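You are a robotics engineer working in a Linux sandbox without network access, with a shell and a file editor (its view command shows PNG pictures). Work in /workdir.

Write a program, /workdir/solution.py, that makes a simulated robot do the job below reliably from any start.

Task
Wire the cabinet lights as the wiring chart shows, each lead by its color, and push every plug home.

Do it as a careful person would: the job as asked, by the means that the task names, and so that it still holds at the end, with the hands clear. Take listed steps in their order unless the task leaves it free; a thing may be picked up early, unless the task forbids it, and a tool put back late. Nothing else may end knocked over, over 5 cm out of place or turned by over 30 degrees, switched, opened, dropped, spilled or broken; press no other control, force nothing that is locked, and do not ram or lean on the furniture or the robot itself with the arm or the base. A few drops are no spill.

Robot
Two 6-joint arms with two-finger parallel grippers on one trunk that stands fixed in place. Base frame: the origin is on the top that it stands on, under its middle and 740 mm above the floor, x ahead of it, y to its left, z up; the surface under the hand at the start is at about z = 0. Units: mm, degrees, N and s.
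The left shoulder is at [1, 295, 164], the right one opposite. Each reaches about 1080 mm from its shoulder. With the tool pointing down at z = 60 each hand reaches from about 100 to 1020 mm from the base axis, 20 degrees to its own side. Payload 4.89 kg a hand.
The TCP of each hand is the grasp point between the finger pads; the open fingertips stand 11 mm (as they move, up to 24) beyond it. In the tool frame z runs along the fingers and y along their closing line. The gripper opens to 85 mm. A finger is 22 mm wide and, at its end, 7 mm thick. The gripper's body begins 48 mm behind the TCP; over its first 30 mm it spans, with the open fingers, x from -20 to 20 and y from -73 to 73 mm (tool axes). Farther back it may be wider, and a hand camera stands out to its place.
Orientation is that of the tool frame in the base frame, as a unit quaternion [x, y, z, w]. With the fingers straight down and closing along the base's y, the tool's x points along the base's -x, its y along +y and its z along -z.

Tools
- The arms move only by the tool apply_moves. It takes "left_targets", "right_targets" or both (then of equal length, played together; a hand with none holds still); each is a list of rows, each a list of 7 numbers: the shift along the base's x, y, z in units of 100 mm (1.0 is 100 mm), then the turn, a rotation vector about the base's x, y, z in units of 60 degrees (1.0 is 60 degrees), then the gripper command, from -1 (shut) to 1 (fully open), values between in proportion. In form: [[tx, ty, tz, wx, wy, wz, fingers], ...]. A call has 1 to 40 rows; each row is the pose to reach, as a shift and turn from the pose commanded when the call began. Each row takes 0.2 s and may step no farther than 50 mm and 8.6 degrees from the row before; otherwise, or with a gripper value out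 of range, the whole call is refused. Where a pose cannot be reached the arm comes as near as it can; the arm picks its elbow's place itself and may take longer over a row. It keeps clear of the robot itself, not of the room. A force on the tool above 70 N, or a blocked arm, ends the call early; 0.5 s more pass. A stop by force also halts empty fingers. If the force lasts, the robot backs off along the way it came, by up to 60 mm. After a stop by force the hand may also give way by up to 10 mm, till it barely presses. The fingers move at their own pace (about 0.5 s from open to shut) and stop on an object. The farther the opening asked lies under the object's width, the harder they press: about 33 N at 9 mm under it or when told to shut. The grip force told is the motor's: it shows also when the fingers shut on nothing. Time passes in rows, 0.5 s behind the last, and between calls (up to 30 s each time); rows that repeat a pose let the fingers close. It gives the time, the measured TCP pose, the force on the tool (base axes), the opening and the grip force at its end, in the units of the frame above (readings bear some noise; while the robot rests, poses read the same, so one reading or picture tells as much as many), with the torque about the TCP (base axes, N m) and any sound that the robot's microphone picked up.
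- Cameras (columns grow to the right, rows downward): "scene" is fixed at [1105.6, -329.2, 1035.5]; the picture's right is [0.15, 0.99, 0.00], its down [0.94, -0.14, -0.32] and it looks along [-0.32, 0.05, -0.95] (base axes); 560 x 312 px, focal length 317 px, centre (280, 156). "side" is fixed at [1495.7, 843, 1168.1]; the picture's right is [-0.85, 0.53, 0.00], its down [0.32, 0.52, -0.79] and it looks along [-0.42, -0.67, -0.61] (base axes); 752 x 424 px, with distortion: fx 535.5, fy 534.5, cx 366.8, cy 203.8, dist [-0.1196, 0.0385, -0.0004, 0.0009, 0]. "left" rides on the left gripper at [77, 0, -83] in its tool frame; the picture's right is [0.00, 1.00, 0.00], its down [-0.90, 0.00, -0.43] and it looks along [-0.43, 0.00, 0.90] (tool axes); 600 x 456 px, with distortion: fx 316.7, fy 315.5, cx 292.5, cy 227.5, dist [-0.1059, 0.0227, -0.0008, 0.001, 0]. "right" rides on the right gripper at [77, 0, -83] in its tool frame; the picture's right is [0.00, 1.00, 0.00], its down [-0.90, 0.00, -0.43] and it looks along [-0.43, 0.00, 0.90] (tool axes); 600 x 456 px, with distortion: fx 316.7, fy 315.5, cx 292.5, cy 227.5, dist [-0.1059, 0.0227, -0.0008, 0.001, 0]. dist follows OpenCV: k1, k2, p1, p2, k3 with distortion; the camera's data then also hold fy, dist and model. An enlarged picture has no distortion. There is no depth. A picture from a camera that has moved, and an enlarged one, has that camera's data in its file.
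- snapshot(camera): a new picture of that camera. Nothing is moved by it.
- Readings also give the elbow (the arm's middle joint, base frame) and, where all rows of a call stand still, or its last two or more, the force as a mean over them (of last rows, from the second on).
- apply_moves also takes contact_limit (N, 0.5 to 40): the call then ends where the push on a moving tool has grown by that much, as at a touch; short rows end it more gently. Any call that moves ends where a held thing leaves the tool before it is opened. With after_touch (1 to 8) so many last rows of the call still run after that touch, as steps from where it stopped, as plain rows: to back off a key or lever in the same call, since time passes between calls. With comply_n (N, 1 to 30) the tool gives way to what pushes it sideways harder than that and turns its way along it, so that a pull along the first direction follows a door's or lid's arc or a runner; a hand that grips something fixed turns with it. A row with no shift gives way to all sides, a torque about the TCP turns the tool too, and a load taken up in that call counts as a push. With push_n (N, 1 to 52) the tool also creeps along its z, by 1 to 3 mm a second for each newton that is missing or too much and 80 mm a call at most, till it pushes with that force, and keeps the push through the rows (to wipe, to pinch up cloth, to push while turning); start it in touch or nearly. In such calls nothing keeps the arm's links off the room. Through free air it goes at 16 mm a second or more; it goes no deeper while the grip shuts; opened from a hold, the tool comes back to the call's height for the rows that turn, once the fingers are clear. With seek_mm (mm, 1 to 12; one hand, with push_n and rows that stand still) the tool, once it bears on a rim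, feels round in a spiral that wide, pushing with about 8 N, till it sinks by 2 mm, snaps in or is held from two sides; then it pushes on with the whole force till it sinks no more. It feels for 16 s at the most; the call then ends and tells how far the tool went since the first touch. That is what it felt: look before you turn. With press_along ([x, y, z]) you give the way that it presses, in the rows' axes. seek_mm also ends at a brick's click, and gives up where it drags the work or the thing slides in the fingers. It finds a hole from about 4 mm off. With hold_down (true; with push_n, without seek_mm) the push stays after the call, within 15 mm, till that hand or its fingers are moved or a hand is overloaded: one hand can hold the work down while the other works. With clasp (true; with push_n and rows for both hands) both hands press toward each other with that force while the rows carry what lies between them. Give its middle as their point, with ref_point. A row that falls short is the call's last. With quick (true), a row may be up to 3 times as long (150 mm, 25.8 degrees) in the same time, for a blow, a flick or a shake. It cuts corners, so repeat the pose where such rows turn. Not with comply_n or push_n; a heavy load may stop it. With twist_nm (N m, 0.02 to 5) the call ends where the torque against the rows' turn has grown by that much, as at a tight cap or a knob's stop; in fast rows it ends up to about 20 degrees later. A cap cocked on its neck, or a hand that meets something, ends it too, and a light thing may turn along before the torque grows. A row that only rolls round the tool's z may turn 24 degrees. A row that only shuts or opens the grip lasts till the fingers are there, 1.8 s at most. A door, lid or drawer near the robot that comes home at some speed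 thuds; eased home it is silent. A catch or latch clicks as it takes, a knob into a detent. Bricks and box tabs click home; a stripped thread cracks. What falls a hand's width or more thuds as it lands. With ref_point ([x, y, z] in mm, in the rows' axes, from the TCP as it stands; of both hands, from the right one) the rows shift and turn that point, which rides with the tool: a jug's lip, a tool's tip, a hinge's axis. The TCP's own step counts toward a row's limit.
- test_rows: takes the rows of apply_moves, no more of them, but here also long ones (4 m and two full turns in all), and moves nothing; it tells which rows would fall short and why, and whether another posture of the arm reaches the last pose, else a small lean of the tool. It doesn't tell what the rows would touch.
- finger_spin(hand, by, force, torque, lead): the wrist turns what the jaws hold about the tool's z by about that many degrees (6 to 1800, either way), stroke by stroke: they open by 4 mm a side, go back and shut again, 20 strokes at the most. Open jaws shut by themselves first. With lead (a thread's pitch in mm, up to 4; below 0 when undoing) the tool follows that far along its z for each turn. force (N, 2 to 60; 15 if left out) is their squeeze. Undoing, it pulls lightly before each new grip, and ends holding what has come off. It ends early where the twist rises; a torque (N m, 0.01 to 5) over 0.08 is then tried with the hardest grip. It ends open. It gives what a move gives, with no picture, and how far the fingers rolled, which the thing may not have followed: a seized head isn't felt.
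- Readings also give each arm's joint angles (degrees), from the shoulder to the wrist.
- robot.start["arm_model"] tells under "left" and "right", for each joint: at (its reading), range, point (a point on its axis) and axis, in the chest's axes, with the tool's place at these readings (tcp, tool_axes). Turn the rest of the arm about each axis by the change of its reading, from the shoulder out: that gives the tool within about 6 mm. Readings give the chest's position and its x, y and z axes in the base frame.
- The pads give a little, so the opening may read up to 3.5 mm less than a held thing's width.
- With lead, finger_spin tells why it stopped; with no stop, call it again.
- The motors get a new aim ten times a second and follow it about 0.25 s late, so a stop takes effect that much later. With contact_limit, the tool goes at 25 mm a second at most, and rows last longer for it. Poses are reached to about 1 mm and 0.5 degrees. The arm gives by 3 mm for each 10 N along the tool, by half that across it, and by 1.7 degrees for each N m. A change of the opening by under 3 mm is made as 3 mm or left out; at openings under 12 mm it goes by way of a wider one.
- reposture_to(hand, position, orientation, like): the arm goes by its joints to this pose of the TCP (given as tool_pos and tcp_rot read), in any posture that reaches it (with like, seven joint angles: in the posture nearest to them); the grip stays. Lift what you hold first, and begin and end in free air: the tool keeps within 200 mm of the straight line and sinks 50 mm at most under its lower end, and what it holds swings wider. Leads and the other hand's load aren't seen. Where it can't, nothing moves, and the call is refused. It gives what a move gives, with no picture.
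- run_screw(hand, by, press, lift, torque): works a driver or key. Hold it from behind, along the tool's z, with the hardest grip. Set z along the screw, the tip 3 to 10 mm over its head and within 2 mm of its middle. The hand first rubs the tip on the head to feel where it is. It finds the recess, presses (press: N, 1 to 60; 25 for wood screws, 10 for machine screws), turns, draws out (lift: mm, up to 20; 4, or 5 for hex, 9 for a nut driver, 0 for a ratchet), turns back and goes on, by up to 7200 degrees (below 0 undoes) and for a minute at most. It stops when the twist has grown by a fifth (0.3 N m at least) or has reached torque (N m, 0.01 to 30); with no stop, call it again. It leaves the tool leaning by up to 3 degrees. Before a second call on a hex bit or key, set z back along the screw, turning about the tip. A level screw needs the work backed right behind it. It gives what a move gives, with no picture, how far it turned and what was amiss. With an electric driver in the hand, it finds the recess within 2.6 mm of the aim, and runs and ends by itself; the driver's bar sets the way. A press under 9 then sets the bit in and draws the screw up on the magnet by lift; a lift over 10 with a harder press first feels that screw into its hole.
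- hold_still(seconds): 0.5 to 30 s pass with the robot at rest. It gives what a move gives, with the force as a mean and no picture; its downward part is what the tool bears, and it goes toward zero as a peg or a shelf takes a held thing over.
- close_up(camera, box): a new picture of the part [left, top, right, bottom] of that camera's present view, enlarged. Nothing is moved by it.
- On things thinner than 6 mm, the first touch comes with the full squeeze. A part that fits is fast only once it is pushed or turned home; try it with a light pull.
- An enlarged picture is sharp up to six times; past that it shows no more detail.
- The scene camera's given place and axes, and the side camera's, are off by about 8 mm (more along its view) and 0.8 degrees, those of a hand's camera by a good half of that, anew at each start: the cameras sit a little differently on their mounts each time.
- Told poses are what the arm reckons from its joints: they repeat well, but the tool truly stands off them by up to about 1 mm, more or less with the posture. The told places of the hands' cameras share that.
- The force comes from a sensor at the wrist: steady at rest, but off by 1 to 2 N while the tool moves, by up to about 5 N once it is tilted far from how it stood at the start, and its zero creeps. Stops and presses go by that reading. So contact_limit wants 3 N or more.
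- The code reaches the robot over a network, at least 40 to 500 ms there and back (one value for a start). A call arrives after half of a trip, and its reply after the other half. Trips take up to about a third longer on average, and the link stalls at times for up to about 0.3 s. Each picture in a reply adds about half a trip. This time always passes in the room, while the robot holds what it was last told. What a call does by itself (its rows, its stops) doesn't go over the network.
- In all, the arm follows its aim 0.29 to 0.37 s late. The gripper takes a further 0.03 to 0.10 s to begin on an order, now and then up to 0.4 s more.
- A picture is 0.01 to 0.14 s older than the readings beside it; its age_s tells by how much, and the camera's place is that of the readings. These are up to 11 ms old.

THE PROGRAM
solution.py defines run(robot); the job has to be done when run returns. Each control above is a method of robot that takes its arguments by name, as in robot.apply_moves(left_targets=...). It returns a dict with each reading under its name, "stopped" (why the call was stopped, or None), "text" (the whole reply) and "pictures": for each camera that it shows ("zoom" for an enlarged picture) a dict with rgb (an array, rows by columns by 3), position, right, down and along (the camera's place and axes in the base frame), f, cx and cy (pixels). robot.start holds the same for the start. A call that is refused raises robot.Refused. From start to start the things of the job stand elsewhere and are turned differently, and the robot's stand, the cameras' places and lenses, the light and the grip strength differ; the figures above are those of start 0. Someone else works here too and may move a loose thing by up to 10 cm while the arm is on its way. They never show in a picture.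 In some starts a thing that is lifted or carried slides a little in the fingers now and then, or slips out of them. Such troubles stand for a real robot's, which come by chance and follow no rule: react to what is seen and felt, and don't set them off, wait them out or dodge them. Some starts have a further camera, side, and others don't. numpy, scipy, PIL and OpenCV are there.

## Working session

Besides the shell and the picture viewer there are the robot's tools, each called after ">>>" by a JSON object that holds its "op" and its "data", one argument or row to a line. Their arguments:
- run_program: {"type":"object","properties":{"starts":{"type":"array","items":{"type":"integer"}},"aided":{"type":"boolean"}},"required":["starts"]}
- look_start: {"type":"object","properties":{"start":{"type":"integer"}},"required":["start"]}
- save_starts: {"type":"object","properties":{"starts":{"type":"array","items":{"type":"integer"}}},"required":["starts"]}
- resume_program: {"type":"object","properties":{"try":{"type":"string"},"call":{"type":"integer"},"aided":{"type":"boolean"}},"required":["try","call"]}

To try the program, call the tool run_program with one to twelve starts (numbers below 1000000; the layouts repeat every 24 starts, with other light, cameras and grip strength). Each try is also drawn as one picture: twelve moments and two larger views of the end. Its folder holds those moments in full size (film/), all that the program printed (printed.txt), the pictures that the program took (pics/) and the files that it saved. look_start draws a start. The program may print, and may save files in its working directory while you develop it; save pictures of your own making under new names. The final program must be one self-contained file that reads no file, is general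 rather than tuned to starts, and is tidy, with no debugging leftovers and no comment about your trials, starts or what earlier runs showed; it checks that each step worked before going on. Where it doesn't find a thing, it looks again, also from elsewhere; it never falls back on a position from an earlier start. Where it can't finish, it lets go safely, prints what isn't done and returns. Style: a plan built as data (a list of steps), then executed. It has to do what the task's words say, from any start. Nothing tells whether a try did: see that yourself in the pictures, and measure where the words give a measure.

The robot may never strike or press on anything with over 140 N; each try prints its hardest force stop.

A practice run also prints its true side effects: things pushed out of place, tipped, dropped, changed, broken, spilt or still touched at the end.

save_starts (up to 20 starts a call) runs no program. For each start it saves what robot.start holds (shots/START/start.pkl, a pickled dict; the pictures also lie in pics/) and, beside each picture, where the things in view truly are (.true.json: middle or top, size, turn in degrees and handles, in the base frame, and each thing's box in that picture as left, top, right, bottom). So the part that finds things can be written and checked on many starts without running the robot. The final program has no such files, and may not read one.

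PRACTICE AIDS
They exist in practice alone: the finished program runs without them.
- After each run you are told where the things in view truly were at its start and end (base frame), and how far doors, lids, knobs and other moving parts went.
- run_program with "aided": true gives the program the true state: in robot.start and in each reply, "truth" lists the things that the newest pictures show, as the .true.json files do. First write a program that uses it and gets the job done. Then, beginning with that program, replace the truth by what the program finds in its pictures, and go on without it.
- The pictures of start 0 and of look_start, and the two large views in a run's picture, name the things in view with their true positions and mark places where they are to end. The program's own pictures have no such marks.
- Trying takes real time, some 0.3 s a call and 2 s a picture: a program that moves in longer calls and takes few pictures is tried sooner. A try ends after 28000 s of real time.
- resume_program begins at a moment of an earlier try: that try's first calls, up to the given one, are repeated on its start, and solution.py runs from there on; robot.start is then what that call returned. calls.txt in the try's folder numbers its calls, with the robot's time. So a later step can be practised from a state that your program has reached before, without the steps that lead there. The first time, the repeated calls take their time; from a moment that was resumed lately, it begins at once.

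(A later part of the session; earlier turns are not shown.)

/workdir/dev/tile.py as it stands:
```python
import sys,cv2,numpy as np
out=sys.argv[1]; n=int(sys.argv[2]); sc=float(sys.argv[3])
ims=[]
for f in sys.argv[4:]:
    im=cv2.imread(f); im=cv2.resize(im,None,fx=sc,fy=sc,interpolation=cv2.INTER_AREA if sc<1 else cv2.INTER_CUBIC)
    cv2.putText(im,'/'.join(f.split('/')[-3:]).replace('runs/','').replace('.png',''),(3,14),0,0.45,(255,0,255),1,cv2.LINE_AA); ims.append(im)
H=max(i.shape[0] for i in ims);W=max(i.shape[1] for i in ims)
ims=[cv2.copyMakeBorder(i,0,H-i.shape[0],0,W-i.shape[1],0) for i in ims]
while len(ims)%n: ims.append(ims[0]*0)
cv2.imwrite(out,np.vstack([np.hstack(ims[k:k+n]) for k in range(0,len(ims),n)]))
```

View /workdir/dev/t.png

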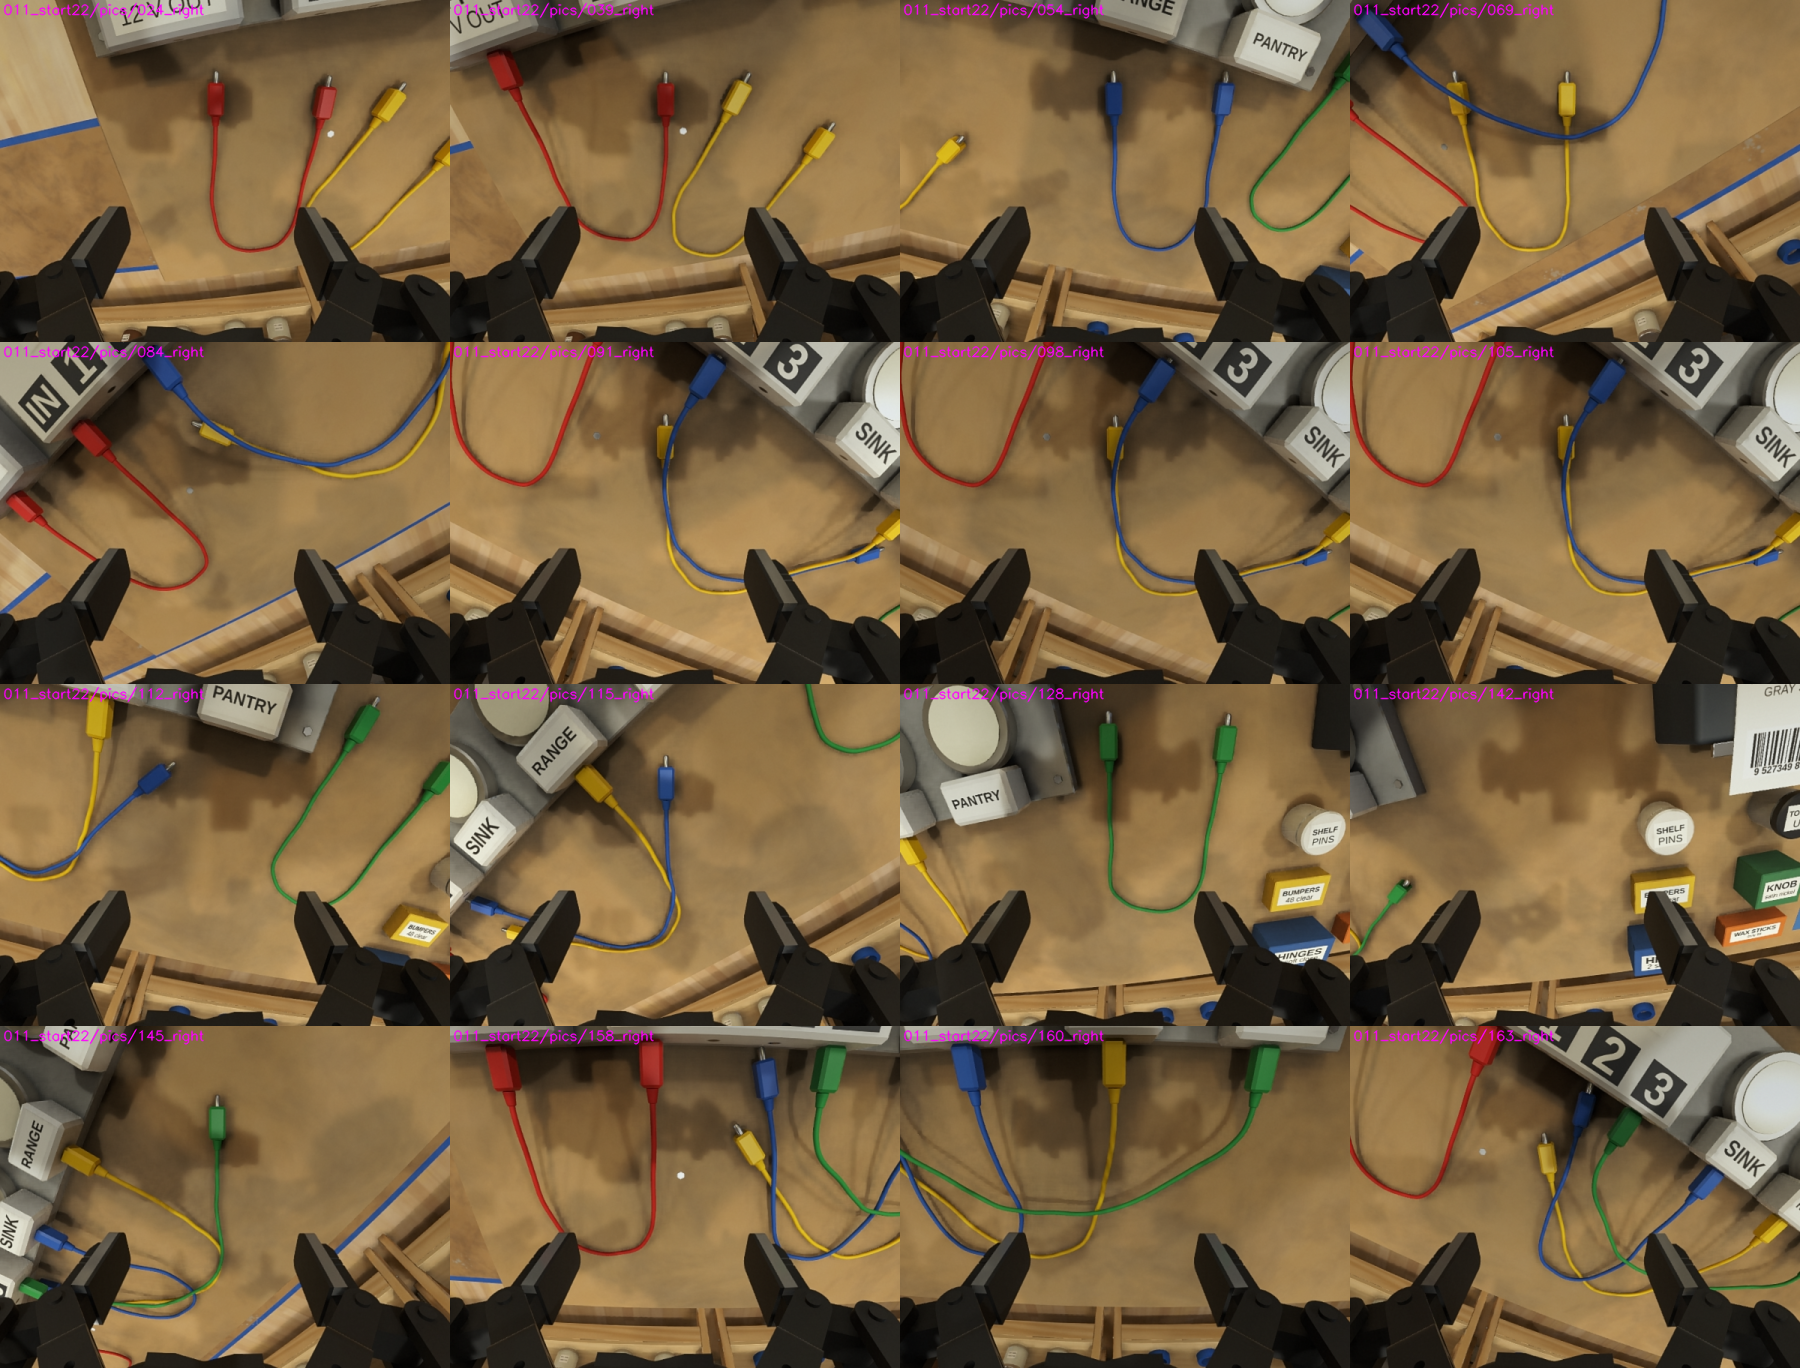

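```bash
cd /workdir && awk '/#139 /{f=1} f' runs/011_start22/log.txt | cut -c1-200 | grep -v "picture call" | sed -n '1,62p'; echo; awk '/===== wire blue lead into 2/{f=1} /green lead/{f=0} f' runs/011_start4/log.txt | cut -c1-220 | grep -E "Grasp|held|TROUBLE|plugs|====|STOP"; for s in 15 23; do grep -E "Grasp|TROUBLE|====.*green" runs/011_start$s/log.txt | tail -7| cut -c1-200; done; grep -h seek runs/011_*/log.txt | cut -c1-100; grep -h inspect runs/011_*/log.txt | awk '{print $3}' | sort -n | sed -n '1p;5p;$p'; grep -h "pressed" runs/011_*/log.txt | awk '{print $2,$4}' | sort | uniq -c
```

```text
  #139 t 295.4 r pos [ 661.2 -501.6   30.9] [15.8 12.1  9.5] err [0.3 0.1 0.6] F [ 1.3 -0.4  1.9] open 14.7 j4 91.1   
TROUBLE the plug has to be gripped anew, in a better place
  #140 t 296.8 r pos [ 661.1 -501.4   40.5] [15.9 12.   9.6] err [-93.9  30.3  -1.8] F [ 0.  -0.7 -0.8] open 14.5 j4 90.7 {'contact_limit': 7}  STOP stopped in row 1 (right hand): the force on the too
  #141 t 298.2 r pos [ 661.2 -501.3   31.6] [15.7 12.   9.6] err [0.1 0.1 0.8] F [-0.3 -0.1  0.9] open 14.5 j4 91.1 {'contact_limit': 4}  STOP stopped in row 1 (right hand): the force on the tool chan
  #142 t 299.3 r pos [ 661.2 -501.3   31.6] [15.7 12.   9.6] err [0. 0. 0.] F [-0.8 -0.2  0.1] open 22.1 j4 91.1   
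  #143 t 300.8 r pos [ 661.2 -501.5  115.3] [15.9 12.2 10. ] err [ 0.  -0.2  0.3] F [ 0.  -0.1 -0.8] open 22.1 j4 85.8   
===== wire blue lead into 2
  #144 t 302.3 r pos [ 724.1 -486.   134.8] [15.6 -0.2 -0.3] err [ 0.1 -0.1 -0.5] F [ 0.1  0.3 -0.3] open 85.3 j4 87.2   
  plugs: y[73. 21.]/39 m0.91 e[ 0.3 -1.1  0. ]/0 | b[20. 26.]/14 m0.93 e[ 0.8 -0.2  0. ]/0
Grasp(back=3, yaw=0.0, pitch=0, roll=10, opening=19, entry=0, tips=2.0) plug [20.26 26.47  7.  ] 13.939479995013997
  #146 t 306.2 r pos [ 664.  -501.3   86.5] [14.1  0.1 10.1] err [-0.  -0.3 -0. ] F [ 0.2 -0.1 -0.8] open 19.1 j4 97.2   
  #147 t 309.2 r pos [ 663.7 -501.2   28.3] [14.1  0.1 10.1] err [-0.3 -0.2 -0.2] F [-0.3 -0.5 -1. ] open 19.1 j4 100.0 {'contact_limit': 5}  
  #148 t 310.3 r pos [ 663.9 -501.6   29.4] [14.  -0.3  9.9] err [-0.1 -0.6  0.9] F [ 1.  -1.2  2.1] open 14.5 j4 100.4   
TROUBLE the plug has to be gripped anew, in a better place
  #149 t 311.7 r pos [ 663.4 -500.8   38.6] [14.  -0.3 10. ] err [-94.6  31.4  -1.9] F [ 0.4  0.3 -1.4] open 14.5 j4 100.1 {'contact_limit': 7}  STOP stopped in row 1 (right hand): the force on the to
  #150 t 312.8 r pos [ 663.7 -500.8   30. ] [14.  -0.3 10. ] err [0.3 0.  1. ] F [-0.3  0.3  1.2] open 14.5 j4 100.4 {'contact_limit': 4}  
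  #151 t 314.5 r pos [ 663.7 -500.7   29.1] [14.  -0.2 10. ] err [0.3 0.1 0.1] F [0.4 0.7 0. ] open 22.1 j4 100.4   
  #152 t 316.0 r pos [ 664.  -500.8  115.1] [14.   0.2 10. ] err [ 0.3 -0.1  0.1] F [ 0.6 -0.5 -0.7] open 22.1 j4 95.3   
===== wire blue lead into 2
  #153 t 317.3 r pos [ 724.8 -487.1  135.8] [14.1 -0.2 -0. ] err [0.1 0.5 0.3] F [-0.8  0.3 -0.3] open 85.3 j4 86.9   
  plugs: y[73. 21.]/39 m0.91 e[ 0.3 -1.4  0. ]/0 | b[20. 27.]/14 m0.94 e[ 0.9 -0.6  0. ]/0
Grasp(back=6, yaw=0.0, pitch=12, roll=10, opening=19, entry=0, tips=2.0) plug [20.09 26.91  7.  ] 13.968804375635395
  #155 t 321.4 r pos [ 671.1 -500.    88.4] [13.9 12.1 10.1] err [-0.6 -1.   0.1] F [ 0.2 -0.2  0.3] open 19.1 j4 85.9   
  #156 t 324.4 r pos [ 671.8 -498.4   29.7] [14.  12.2 10.1] err [ 0.1  0.6 -0.6] F [ 0.1  0.3 -0.1] open 19.1 j4 88.9 {'contact_limit': 5}  
  #157 t 325.5 r pos [ 671.9 -498.4   30.4] [13.9 12.1 10.1] err [0.2 0.6 0.1] F [ 0.1 -0.1  1.2] open 14.7 j4 88.9   
TROUBLE the plug has to be gripped anew, in a better place
  #158 t 326.9 r pos [ 672.3 -498.4   40.4] [14.  12.2 10.1] err [-93.7  32.5  -1.9] F [-0.3 -0.2 -0.3] open 14.5 j4 88.4 {'contact_limit': 7}  STOP stopped in row 1 (right hand): the force on the too
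  #159 t 328.3 r pos [ 672.2 -498.5   31.7] [14.  12.2 10.1] err [-0.1 -0.1  0.9] F [-0.5  0.4  1.1] open 14.5 j4 88.8 {'contact_limit': 4}  STOP stopped in row 1 (right hand): the force on the tool c
  #160 t 329.4 r pos [ 672.2 -498.5   31.7] [14.  12.2 10.1] err [0. 0. 0.] F [-0.3  0.1  0.4] open 22.1 j4 88.8   
  #161 t 330.9 r pos [ 672.2 -498.5  114.8] [14.  12.2 10.1] err [ 0.   0.  -0.2] F [ 0.5 -0.5  0.1] open 22.1 j4 83.9   
===== wire blue lead into 2
  #162 t 332.4 r pos [ 725.1 -487.   136.1] [13.8 -0.2 -0. ] err [ 0.4 -0.1  0.6] F [-0.4  0.8 -0.5] open 84.8 j4 86.9   
  plugs: y[73. 21.]/38 m0.92 e[ 0.3 -1.5  0. ]/1 | b[20. 28.]/12 m0.94 e[ 0.7 -0.6  0. ]/0
TROUBLE there is no way to grip the plug
  #164 t 336.9 r pos [ 725.  -487.1  136.1] [13.8 -0.2 -0. ] err [-0.1 -0.1  0. ] F [-0.3  0.6 -0.6] open 21.6 j4 86.9   
  #165 t 338.1 r pos [ 725.  -487.1  136.1] [13.8 -0.2 -0. ] err [0. 0. 0.] F [-0.6  0.7 -0.3] open 21.6 j4 86.9   
===== wire yellow lead into 1
  #166 t 339.8 r pos [ 745.8 -476.5  132.8] [38.4  0.2  0.2] err [ 0.   0.5 -1.2] F [-0.8  0.  -0.1] open 85.3 j4 82.7   
  plugs: y[72. 21.]/38 m0.90 e[ 0.9 -1.6  0. ]/1 | b[20. 28.]/12 m0.95 e[ 1.  -0.6  0. ]/-0
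Grasp(back=3, yaw=0.0, pitch=0, roll=0, opening=24, entry=0, tips=4.5) plug [72.34 21.08  7.  ] 38.322573245370606
  #168 t 343.6 r pos [ 714.  -501.9   87. ] [38.3 -0.4 -0.2] err [-0.6 -0.5  0.5] F [ 0.1  0.2 -0.5] open 23.9 j4 92.0   
  #169 t 346.6 r pos [ 714.9 -501.3   28.4] [38.3  0.2 -0.2] err [ 0.3  0.1 -0.1] F [-0.4  0.1  0.1] open 23.9 j4 94.3 {'contact_limit': 5}  
  #170 t 347.7 r pos [ 714.9 -501.3   28.4] [38.3  0.2 -0.2] err [ 0.3  0.1 -0.1] F [-0.6  0.1 -0.4] open 14.1 j4 94.3   
  #171 t 354.0 r pos [ 687.1 -543.    57.7] [ 0.1  0.3 -0.2] err [0.  0.  0.2] F [0.1 0.2 0. ] open 14.1 j4 96.7 {'contact_limit': 7}  
  held: nominal [ -3.    0.  -21.5] shift [ 2.35 -0.33  0.  ] pitch 0.0 match 0.819/0.823 true [ 3.02 -0.92  0.8 ]
  #173 t 356.5 r pos [ 660.2 -543.1   55.6] [ 0.2 -0.8  0.3] err [ 2.  -0.3 -1.9] F [ 9.1 -1.  -4.9] open 14.1 j4 102.4 {'contact_limit': 28}  
  #174 t 357.6 r pos [ 654.5 -543.1   56.1] [ 0.1 -1.6  0.2] err [ 5.8 -0.3 -1.4] F [20.1 -1.1 -7.5] open 14.1 j4 104.1 {'contact_limit': 35} heard: snap 
pressed 6 0.4 True
  #175 t 358.5 r pos [ 655.  -543.1   55.8] [ 0.1 -0.5  0.3] err [ 0.4 -0.3 -1.7] F [ 1.9 -0.5 -4.5] open 14.1 j4 103.1   
  #176 t 360.0 r pos [ 655.  -543.1   55.8] [ 0.1 -0.6  0.3] err [ 0.4 -0.3 -1.7] F [-0.5  0.4  0. ] open 21.6 j4 103.2   
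  #177 t 361.3 r pos [ 655.2 -543.1  114.9] [ 0.1 -0.6  0.3] err [ 0.2  0.  -0.1] F [ 0.5 -0.1 -0.1] open 21.6 j4 99.7   
  #178 t 362.8 r pos [ 741.9 -572.6  116.4] [0.1 0.1 0.2] err [-0.2  0.3 -0.6] F [-0.2  0.9 -0.3] open 84.8 j4 81.8   
inspect 0 -1.06 -0.63 0.94
inspect 1 -0.41 -0.41 0.92
inspect 2 -0.61 -0.21 0.94
inspect 4 -0.71 1.61 0.92
  #180 t 365.4 r pos [ 741.4 -284.5  117.2] [ 0.  -0.3 -0.1] err [ 0.  -0.2  0.2] F [-0.4  0.2  0.2] open 84.8 j4 83.0   
inspect 5 -0.95 -0.48 0.96
inspect 6 -0.36 -0.16 0.92
inspect 7 -0.1 -0.84 0.95
===== wire blue lead into 2
  #182 t 367.6 r pos [ 725.3 -487.9  134.9] [12.2  0.1  0.1] err [ 0.  -0.1  0.9] F [0.2 0.2 0. ] open 84.8 j4 86.6   

===== wire blue lead into 2
  plugs: b[129.  97.]/0 m0.93 e[0.  1.1 0. ]/-0 | b[204. 249.]/-15 m0.94 e[-0.3  0.1  0. ]/1
  plugs: b[129.  97.]/-0 m0.90 e[-0.3  1.1  0. ]/0 | b[204. 249.]/-15 m0.95 e[-0.5  0.3  0. ]/1
Grasp(back=3, yaw=0.0, pitch=0, roll=0, opening=24, entry=-20, tips=4.5) plug [128.97  97.48   7.  ] -0.05206198522066583
  held: nominal [ -3.    0.  -21.5] shift [ 2.24 -0.16 -8.59] pitch 7.0 match 0.819/0.879 true [ 0.95  1.   -6.4 ]
TROUBLE the plug has shifted in the fingers
  #78 t 166.3 r pos [ 809.1 -426.8   38.5] [ 0.3 -0.   0. ] err [0.5 0.  9.5] F [0.4 0.  1.4] open 14.5 j4 75.3 {'contact_limit': 4}  STOP stopped in row 1 (right hand): the force on the tool changed by as much as was as
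===== wire blue lead into 2
  plugs: b[64. 51.]/-3 m0.94 e[-0.3  0.8  0. ]/-0 | b[198. 246.]/-71 m0.95 e[-1.3 -0.8  0. ]/1
Grasp(back=3, yaw=0.0, pitch=0, roll=0, opening=24, entry=0, tips=2.0) plug [63.86 50.91  7.  ] -2.5645476736749604
  held: nominal [ -3.   0. -19.] shift [ 0.34 -1.11  0.  ] pitch 0.0 match 0.950/0.954 true [ 0.6  -0.27 -0.4 ]
===== wire blue lead into SINK
  plugs: b[197. 244.]/-78 m0.96 e[-1.  -0.6  0. ]/0
Grasp(back=3, yaw=0.0, pitch=0, roll=10, opening=24, entry=0, tips=2.0) plug [196.56 243.65   7.  ] -78.30887316779757
TROUBLE the plug has to be gripped anew, in a better place
  #99 t 213.8 r pos [ 834.  -296.3   29.9] [-0.4 -0.2 10.1] err [-0.1  0.1  0.5] F [0.6 0.7 0.5] open 14.5 j4 69.0 {'contact_limit': 4}  STOP stopped in row 1 (right hand): the force on the tool changed by as much as was
===== wire blue lead into SINK
  plugs: b[ 85. 183.]/-27 m0.94 e[-1.2  0.9  1. ]/1 | g[ 61. 366.]/22 m0.96 e[0.  0.4 0. ]/-0
Grasp(back=3, yaw=0.0, pitch=0, roll=0, opening=24, entry=0, tips=4.5) plug [ 85.38 183.38   7.  ] -26.741930846039416
  held: nominal [ -3.   -0.  -21.5] shift [-0.94 -1.4  -0.  ] pitch 0.0 match 0.970/0.974 true [-1.5  -0.13  0.2 ]
===== wire green lead into 3
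Grasp(back=38, yaw=0.0, pitch=0, roll=0, opening=24, entry=0, tips=1.0) plug [-67.32 418.36   7.  ] 17.761802788957933
TROUBLE the plug has to be gripped anew, in a better place
===== wire green lead into 3
Grasp(back=3, yaw=0.0, pitch=0, roll=0, opening=24, entry=0, tips=2.0) plug [ 61.94 303.12   7.  ] 14.086017548895525
===== wire green lead into PANTRY
Grasp(back=3, yaw=0.0, pitch=0, roll=0, opening=24, entry=0, tips=2.0) plug [ 72.23 323.91   7.  ] -54.83000515744406
===== wire green lead into 3
Grasp(back=3, yaw=0.0, pitch=0, roll=0, opening=24, entry=0, tips=2.0) plug [ 57.86 445.14   7.  ] -39.15544935101034
===== wire green lead into PANTRY
Grasp(back=3, yaw=0.0, pitch=0, roll=10, opening=24, entry=0, tips=2.0) plug [137.14 330.77   7.  ] -73.73263513386574
TROUBLE the plug has to be gripped anew, in a better place
===== wire green lead into PANTRY
Grasp(back=3, yaw=0.0, pitch=0, roll=0, opening=24, entry=0, tips=2.0) plug [ 64.87 296.32   7.  ] -33.63555153853364
-1.54
-1.21
9.32
     65 6 True
```

```bash
cd /workdir && python dev/tile.py dev/t.png 4 0.75 runs/011_start22/pics/{173,182,192,197}_right.png $(ls runs/011_start4/pics/*_right.png | sed -n '14,17p'); ls runs/011_start4/held*jpg; python dev/tile.py dev/t2.png 3 0.55 $(ls runs/011_start4/held*jpg | sed -n '4,9p')
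```

```text
runs/011_start4/held_025.jpg
runs/011_start4/held_037.jpg
runs/011_start4/held_049.jpg
runs/011_start4/held_061.jpg
runs/011_start4/held_076.jpg
runs/011_start4/held_087.jpg
runs/011_start4/held_108.jpg
runs/011_start4/held_120.jpg
runs/011_start4/held_134.jpg
```

View /workdir/dev/t.png

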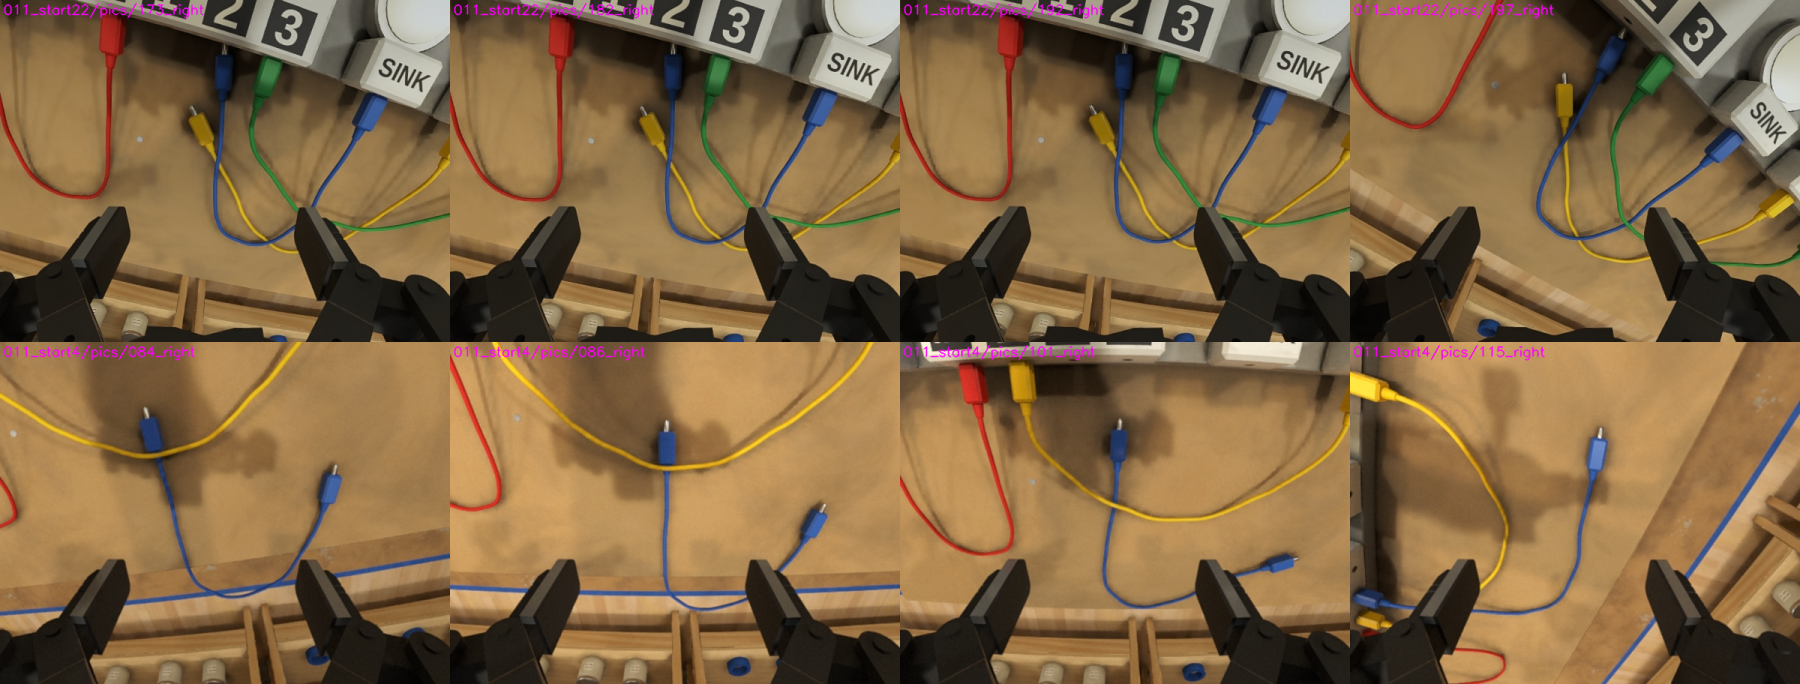

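View /workdir/dev/t2.png

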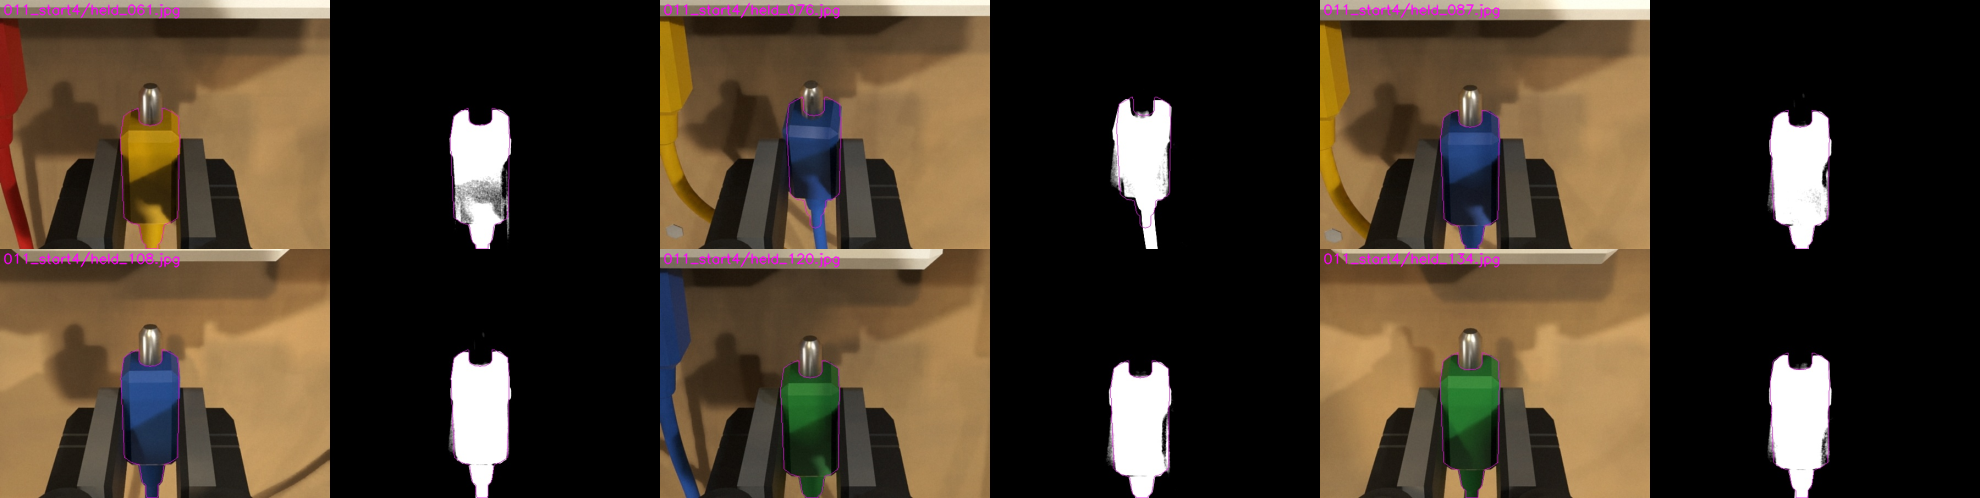

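```bash
cd /workdir && cat build.sh && wc -l src/*.py dev/dbg.py && cat src/a_head.py src/b_arm.py
```

```text
#!/bin/bash
cd /workdir
if [ "$1" = final ]; then cat src/*.py | grep -v '#DEBUG' > solution.py; else cat src/*.py dev/dbg.py > solution.py; fi
cat src/*.py | grep -v '#DEBUG' > dev/S.py
python -m py_compile solution.py && wc -l solution.py
  176 src/a_head.py
  104 src/b_arm.py
  104 src/c_rail.py
   69 src/d_color.py
  120 src/e_plug.py
  164 src/f_bench.py
   93 src/g_grasp.py
  296 src/h_job.py
   61 dev/dbg.py
 1187 total
"""Wire the cabinet lights as the wiring chart shows and push every plug home.

The right hand does the work and its camera does the looking. The program finds the rail, calibrates
the camera on it, finds the sockets, reads the chart, builds a list of steps and carries them out.
Lengths are in mm, angles in degrees and forces in N.
"""
from dataclasses import dataclass
from itertools import permutations, product

import cv2
import numpy as np
from scipy.ndimage import gaussian_filter1d, map_coordinates
from scipy.optimize import least_squares
from scipy.spatial.transform import Rotation

COLORS = ("red", "yellow", "blue", "green")
SOCKETS = ("SUPPLY", "IN", "1", "2", "3", "SINK", "RANGE", "PANTRY")  # in order, on the rail and the chart
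UP = np.array([0.0, 0.0, 1.0])

# The rail. Its frame: u out of the socket faces, v along them from the dimmer's middle, z up.
RAIL_TOP, RAIL_DEPTH, PLATE_TOP = 55.3, 105.0, 21.0
PLATE_END, DEVICE_END = 66.0, 48.0  # how far the plate and the devices go on beyond the outer sockets
LABEL_U, LABEL_PITCH, LABEL_HALF = -18.9, 38.0, np.array([12.9, 13.9])
SOCKET_Z, SOCKET_RADIUS = 36.0, 3.35

# The chart. Its frame: origin under the middle of its top edge, x toward its reader.
CHART_TOP, CHART_HALF, CHART_LEAN, TERMINAL_Z = 265.0, 210.0, 29.0, 180.0

# A plug. Its frame: origin in the middle of the body, x toward the cord.
BODY, HALF, PIN, BOOT = 14.0, 7.0, 9.5, 10.0  # half length and half width of the body; lengths
CORD = 370.0

# The hand. Its frame: origin at the TCP, x away from the camera, y the closing line, z toward the wrist.
HAND_IN_TOOL = Rotation.from_euler("y", 180, degrees=True)
CAMERA_IN_HAND = np.array([-77.0, 0.0, 83.0])
FINGERTIP, FINGER_HALF, FULLY_OPEN = 24.0, 11.0, 85.0
YAW_LIMIT = 140.0  # the wrist turns so far either way, wherever the hand is
IN_HAND_BOX = [205, 180, 380, 340]  # the part of the hand's picture that shows a held plug

# The motions.
SAFE_Z, CLEAR_Z = 360.0, 115.0  # at these heights the hand passes over the chart, and over the rail
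LIFT = 58.0  # from so high over a grasp the hand goes straight down
LANE, CARRY_Z = 75.0, 58.0  # a plug is carried so far in front of the rail, and so high
READY = 30.0  # so far out from home a plug is looked at before it goes in
TRIES, ROUNDS = 4, 3


class Trouble(Exception):
    """Something did not work."""


def wrap(angle):
    return (angle + 180.0) % 360.0 - 180.0


def ramp(values, low, high):
    return np.clip((values - low) / (high - low), 0, 1)


def grid(origin, across, down, columns, rows):
    """Points of a plane, laid out like the pixels of a picture."""
    return origin + np.arange(rows)[:, None, None] * down + np.arange(columns)[None, :, None] * across


class Frame:
    """A place and a turn. frame @ other is other, given in frame, in the frame's own parent."""

    def __init__(self, origin, yaw=0.0, pitch=0.0, roll=0.0, rotation=None):
        self.origin = np.array(origin, float)
        if rotation is None:
            rotation = Rotation.from_euler("ZYX", [yaw, pitch, roll], degrees=True)
        self.rotation, self.axes = rotation, rotation.as_matrix()

    @property
    def angles(self):
        return self.rotation.as_euler("ZYX", degrees=True)

    @property
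    def yaw(self):
        return float(self.angles[0])

    def world(self, points):
        return np.asarray(points, float) @ self.axes.T + self.origin

    def local(self, points):
        return (np.asarray(points, float) - self.origin) @ self.axes

    def shifted(self, shift):
        return Frame(self.origin + shift, rotation=self.rotation)

    def inverse(self):
        return Frame(self.local([0, 0, 0]), rotation=self.rotation.inv())

    def __matmul__(self, other):
        return Frame(self.world(other.origin), rotation=self.rotation * other.rotation)


class Box:
    """A box between two corners in a frame."""

    def __init__(self, frame, low, high):
        self.frame, self.low, self.high = frame, np.array(low, float), np.array(high, float)

    @property
    def corners(self):
        return self.frame.world(list(product(*zip(self.low, self.high))))

    def distance(self, points):
        local = self.frame.local(points)
        return np.linalg.norm(local - np.clip(local, self.low, self.high), axis=-1)

    def hides(self, eye, points):
        """Whether it stands between the eye and these points."""
        start = self.frame.local(eye)
        ways = self.frame.local(points) - start + 1e-9
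        first, second = (self.low - start) / ways, (self.high - start) / ways
        return np.minimum(first, second).max(axis=-1) < np.minimum(np.maximum(first, second).min(axis=-1), 1)


class View:
    """A picture with its camera's geometry. mount corrects the told place: a shift and a turn."""

    def __init__(self, picture, mount):
        self.rgb = np.asarray(picture["rgb"], np.float32)
        self.grey = self.rgb.mean(axis=2)
        self.size = np.array(self.grey.shape[::-1])
        self.told_place = np.array(picture["position"], float)
        told = np.array([picture["right"], picture["down"], picture["along"]], float).T
        self.told_axes = Rotation.from_matrix(told).as_matrix()
        self.focal = np.array([picture["f"], picture.get("fy", picture["f"])], float)
        self.centre = np.array([picture["cx"], picture["cy"]], float) - 0.5
        self.dist = np.array(picture.get("dist", np.zeros(5)), float)
        self.colors = {}
        self.remount(mount)

    def remount(self, mount):
        self.place = self.told_place + self.told_axes @ mount[:3]
        self.axes = self.told_axes @ Rotation.from_rotvec(mount[3:], degrees=True).as_matrix()

    def project(self, points):
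        """Pixels of these points; those far out of view land far outside the picture."""
        q = (np.asarray(points, float) - self.place) @ self.axes
        depth = np.maximum(q[..., 2], 1e-3)
        x, y = q[..., 0] / depth, q[..., 1] / depth
        k1, k2, p1, p2, k3 = self.dist
        r2 = np.minimum(x * x + y * y, 2.5)
        gain = 1 + r2 * (k1 + r2 * (k2 + r2 * k3))
        bent = np.stack([x * gain + 2 * p1 * x * y + p2 * (r2 + 2 * x * x),
                         y * gain + p1 * (r2 + 2 * y * y) + 2 * p2 * x * y], axis=-1)
        return np.clip(bent * self.focal + self.centre, -9999, 9999)

    def shows(self, points, margin):
        pixels = self.project(points)
        return bool(np.all((pixels > margin) & (pixels < self.size - margin)))

    def rays(self, pixels):
        """Directions through these pixels, in the camera's own axes."""
        pixels = np.asarray(pixels, float)
        flat = ((pixels - self.centre) / self.focal).reshape(-1, 1, 2)
        straight = cv2.undistortPointsIter(flat, np.eye(3), self.dist, None, None, (3, 30, 1e-9))
        return np.concatenate([straight.reshape(pixels.shape), np.ones(pixels.shape[:-1] + (1,))], axis=-1)

    def hit(self, rays, point, normal):
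        """Where these rays meet a plane."""
        ways = rays @ self.axes.T
        return self.place + ways * (((point - self.place) @ normal) / (ways @ normal))[..., None]

    def sample(self, image, points, outside=0.0):
        """The image's values at a grid of points."""
        pixels = self.project(points).astype(np.float32)
        return cv2.remap(image, pixels[..., 0], pixels[..., 1], cv2.INTER_LINEAR,
                         borderMode=cv2.BORDER_CONSTANT, borderValue=outside)

    def other_colors(self, color):
        return np.max([mask for name, mask in self.colors.items() if name != color], axis=0)


# ---------------------------------------------------------------- the arm

class Arm:
    """One arm: moves its hand to absolute poses and knows which poses it can take."""

    def __init__(self, robot, side):
        self.robot, self.side, self.reply = robot, side, robot.start
        self.model = robot.start["arm_model"][side]
        self.chest = np.array(robot.start["chest position"], float)
        self.shoulder = self.chest + self.model["point"][0]
        self.aim, self.aim_opening = self.pose, min(self.opening, FULLY_OPEN)
        self.heard = ""

    def reading(self, name):
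        return np.array(self.reply[f"{self.side}_{name}"], float)

    @property
    def pose(self):
        return Frame(self.reading("tool_pos"), rotation=Rotation.from_quat(self.reading("tcp_rot")) * HAND_IN_TOOL)

    @property
    def force(self):
        return self.reading("contact_force")

    @property
    def opening(self):
        return float(self.reading("opening"))

    def move(self, *poses, opening=None, step=45.0, rest=0, **options):
        """Go through these poses of the hand, then rest for so many rows. True if nothing stopped it."""
        rows, last = [], self.aim
        for pose in poses:
            shift, turn = pose.origin - last.origin, pose.angles - last.angles
            count = int(np.ceil(max(np.linalg.norm(shift) / step, np.abs(turn).sum() / 8, 0.5)))
            rows += [Frame(last.origin + shift * part, *(last.angles + turn * part)) for part in np.arange(1, count + 1) / count]
            last = pose
        rows += [last] * rest
        self.aim_opening = self.aim_opening if opening is None else opening
        self.heard = ""
        while rows:
            count = 1
            while count < min(len(rows), 40) and (rows[count].rotation * self.aim.rotation.inv()).magnitude() < 2.9:
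                count += 1
            if not self.play(rows[:count], options):
                return False
            rows = rows[count:]
        return True

    def play(self, rows, options):
        targets = [[*((row.origin - self.aim.origin) / 100).tolist(),
                    *((row.rotation * self.aim.rotation.inv()).as_rotvec(degrees=True) / 60).tolist(),
                    float(2 * self.aim_opening / FULLY_OPEN - 1)] for row in rows]
        self.reply = self.robot.apply_moves(**{f"{self.side}_targets": targets}, **options)
        self.heard += " ".join(line for line in self.reply["text"].splitlines() if line.startswith("heard"))
        log_move(self, rows[-1], options)  #DEBUG
        arrived = not self.reply["stopped"] and np.linalg.norm(self.pose.origin - rows[-1].origin) < 15
        self.aim = rows[-1] if arrived else self.pose
        return arrived

    def travel(self, *poses, **options):
        """Move through free air, where the hand stands as commanded, and drop any drift of the aim."""
        arrived = self.move(*poses, rest=1, **options)
        self.aim = self.pose
        return arrived

    def grip(self, opening):
        self.move(opening=opening, rest=1)

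    def chain(self, angles):
        """Joint points, joint axes, tool position and tool axes at these joint angles."""
        turn, shift, points, axes = np.eye(3), self.chest, [], []
        for angle, zero, point, axis in zip(angles, self.model["at"], self.model["point"], self.model["axis"]):
            points.append(turn @ point + shift)
            axes.append(turn @ axis)
            spin = cv2.Rodrigues(axes[-1] * np.radians(angle - zero))[0]
            turn, shift = spin @ turn, spin @ (shift - points[-1]) + points[-1]
        return np.array(points), np.array(axes), turn @ self.model["tcp"] + shift, turn @ np.array(self.model["tool_axes"]).T

    def posture(self, pose):
        """Joint angles for a pose of the hand, or None where the elbow would be all but straight."""
        angles, wanted = np.array(self.model["at"], float), pose.rotation * HAND_IN_TOOL
        for _ in range(40):
            points, axes, tcp, tool = self.chain(angles)
            error = np.concatenate([pose.origin - tcp, 300 * (wanted * Rotation.from_matrix(tool.T)).as_rotvec()])
            if np.linalg.norm(error) < 0.5:
                return angles
            jacobian = np.hstack([np.cross(axes, tcp - points), 300 * axes]).T
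            change = np.degrees(np.linalg.lstsq(jacobian, error, rcond=None)[0])
            angles += change * min(1.0, 25 / np.abs(change).max())
            angles[3] = max(angles[3], 22.0)
        return None

    def spheres(self, pose):
        """Spheres (x, y, z, radius) that cover the arm, the hand and its camera; None out of reach."""
        angles = self.posture(pose)
        if angles is None:
            return None
        points, axes, _, _ = self.chain(angles)
        outer_elbow = points[3] + axes[3] * ((points[1] - points[3]) @ axes[3])
        parts = ((points[1], outer_elbow, 60), (outer_elbow, points[3], 65), (points[3], points[4], 48),
                 (points[4], points[5], 55), (points[5], points[6], 55), (points[6], pose.world([0, 0, 30]), 60),
                 (pose.world([0, 0, 120]), pose.world(CAMERA_IN_HAND), 35))
        return np.vstack([np.linspace([*a, radius], [*b, radius], 12) for a, b, radius in parts])
```

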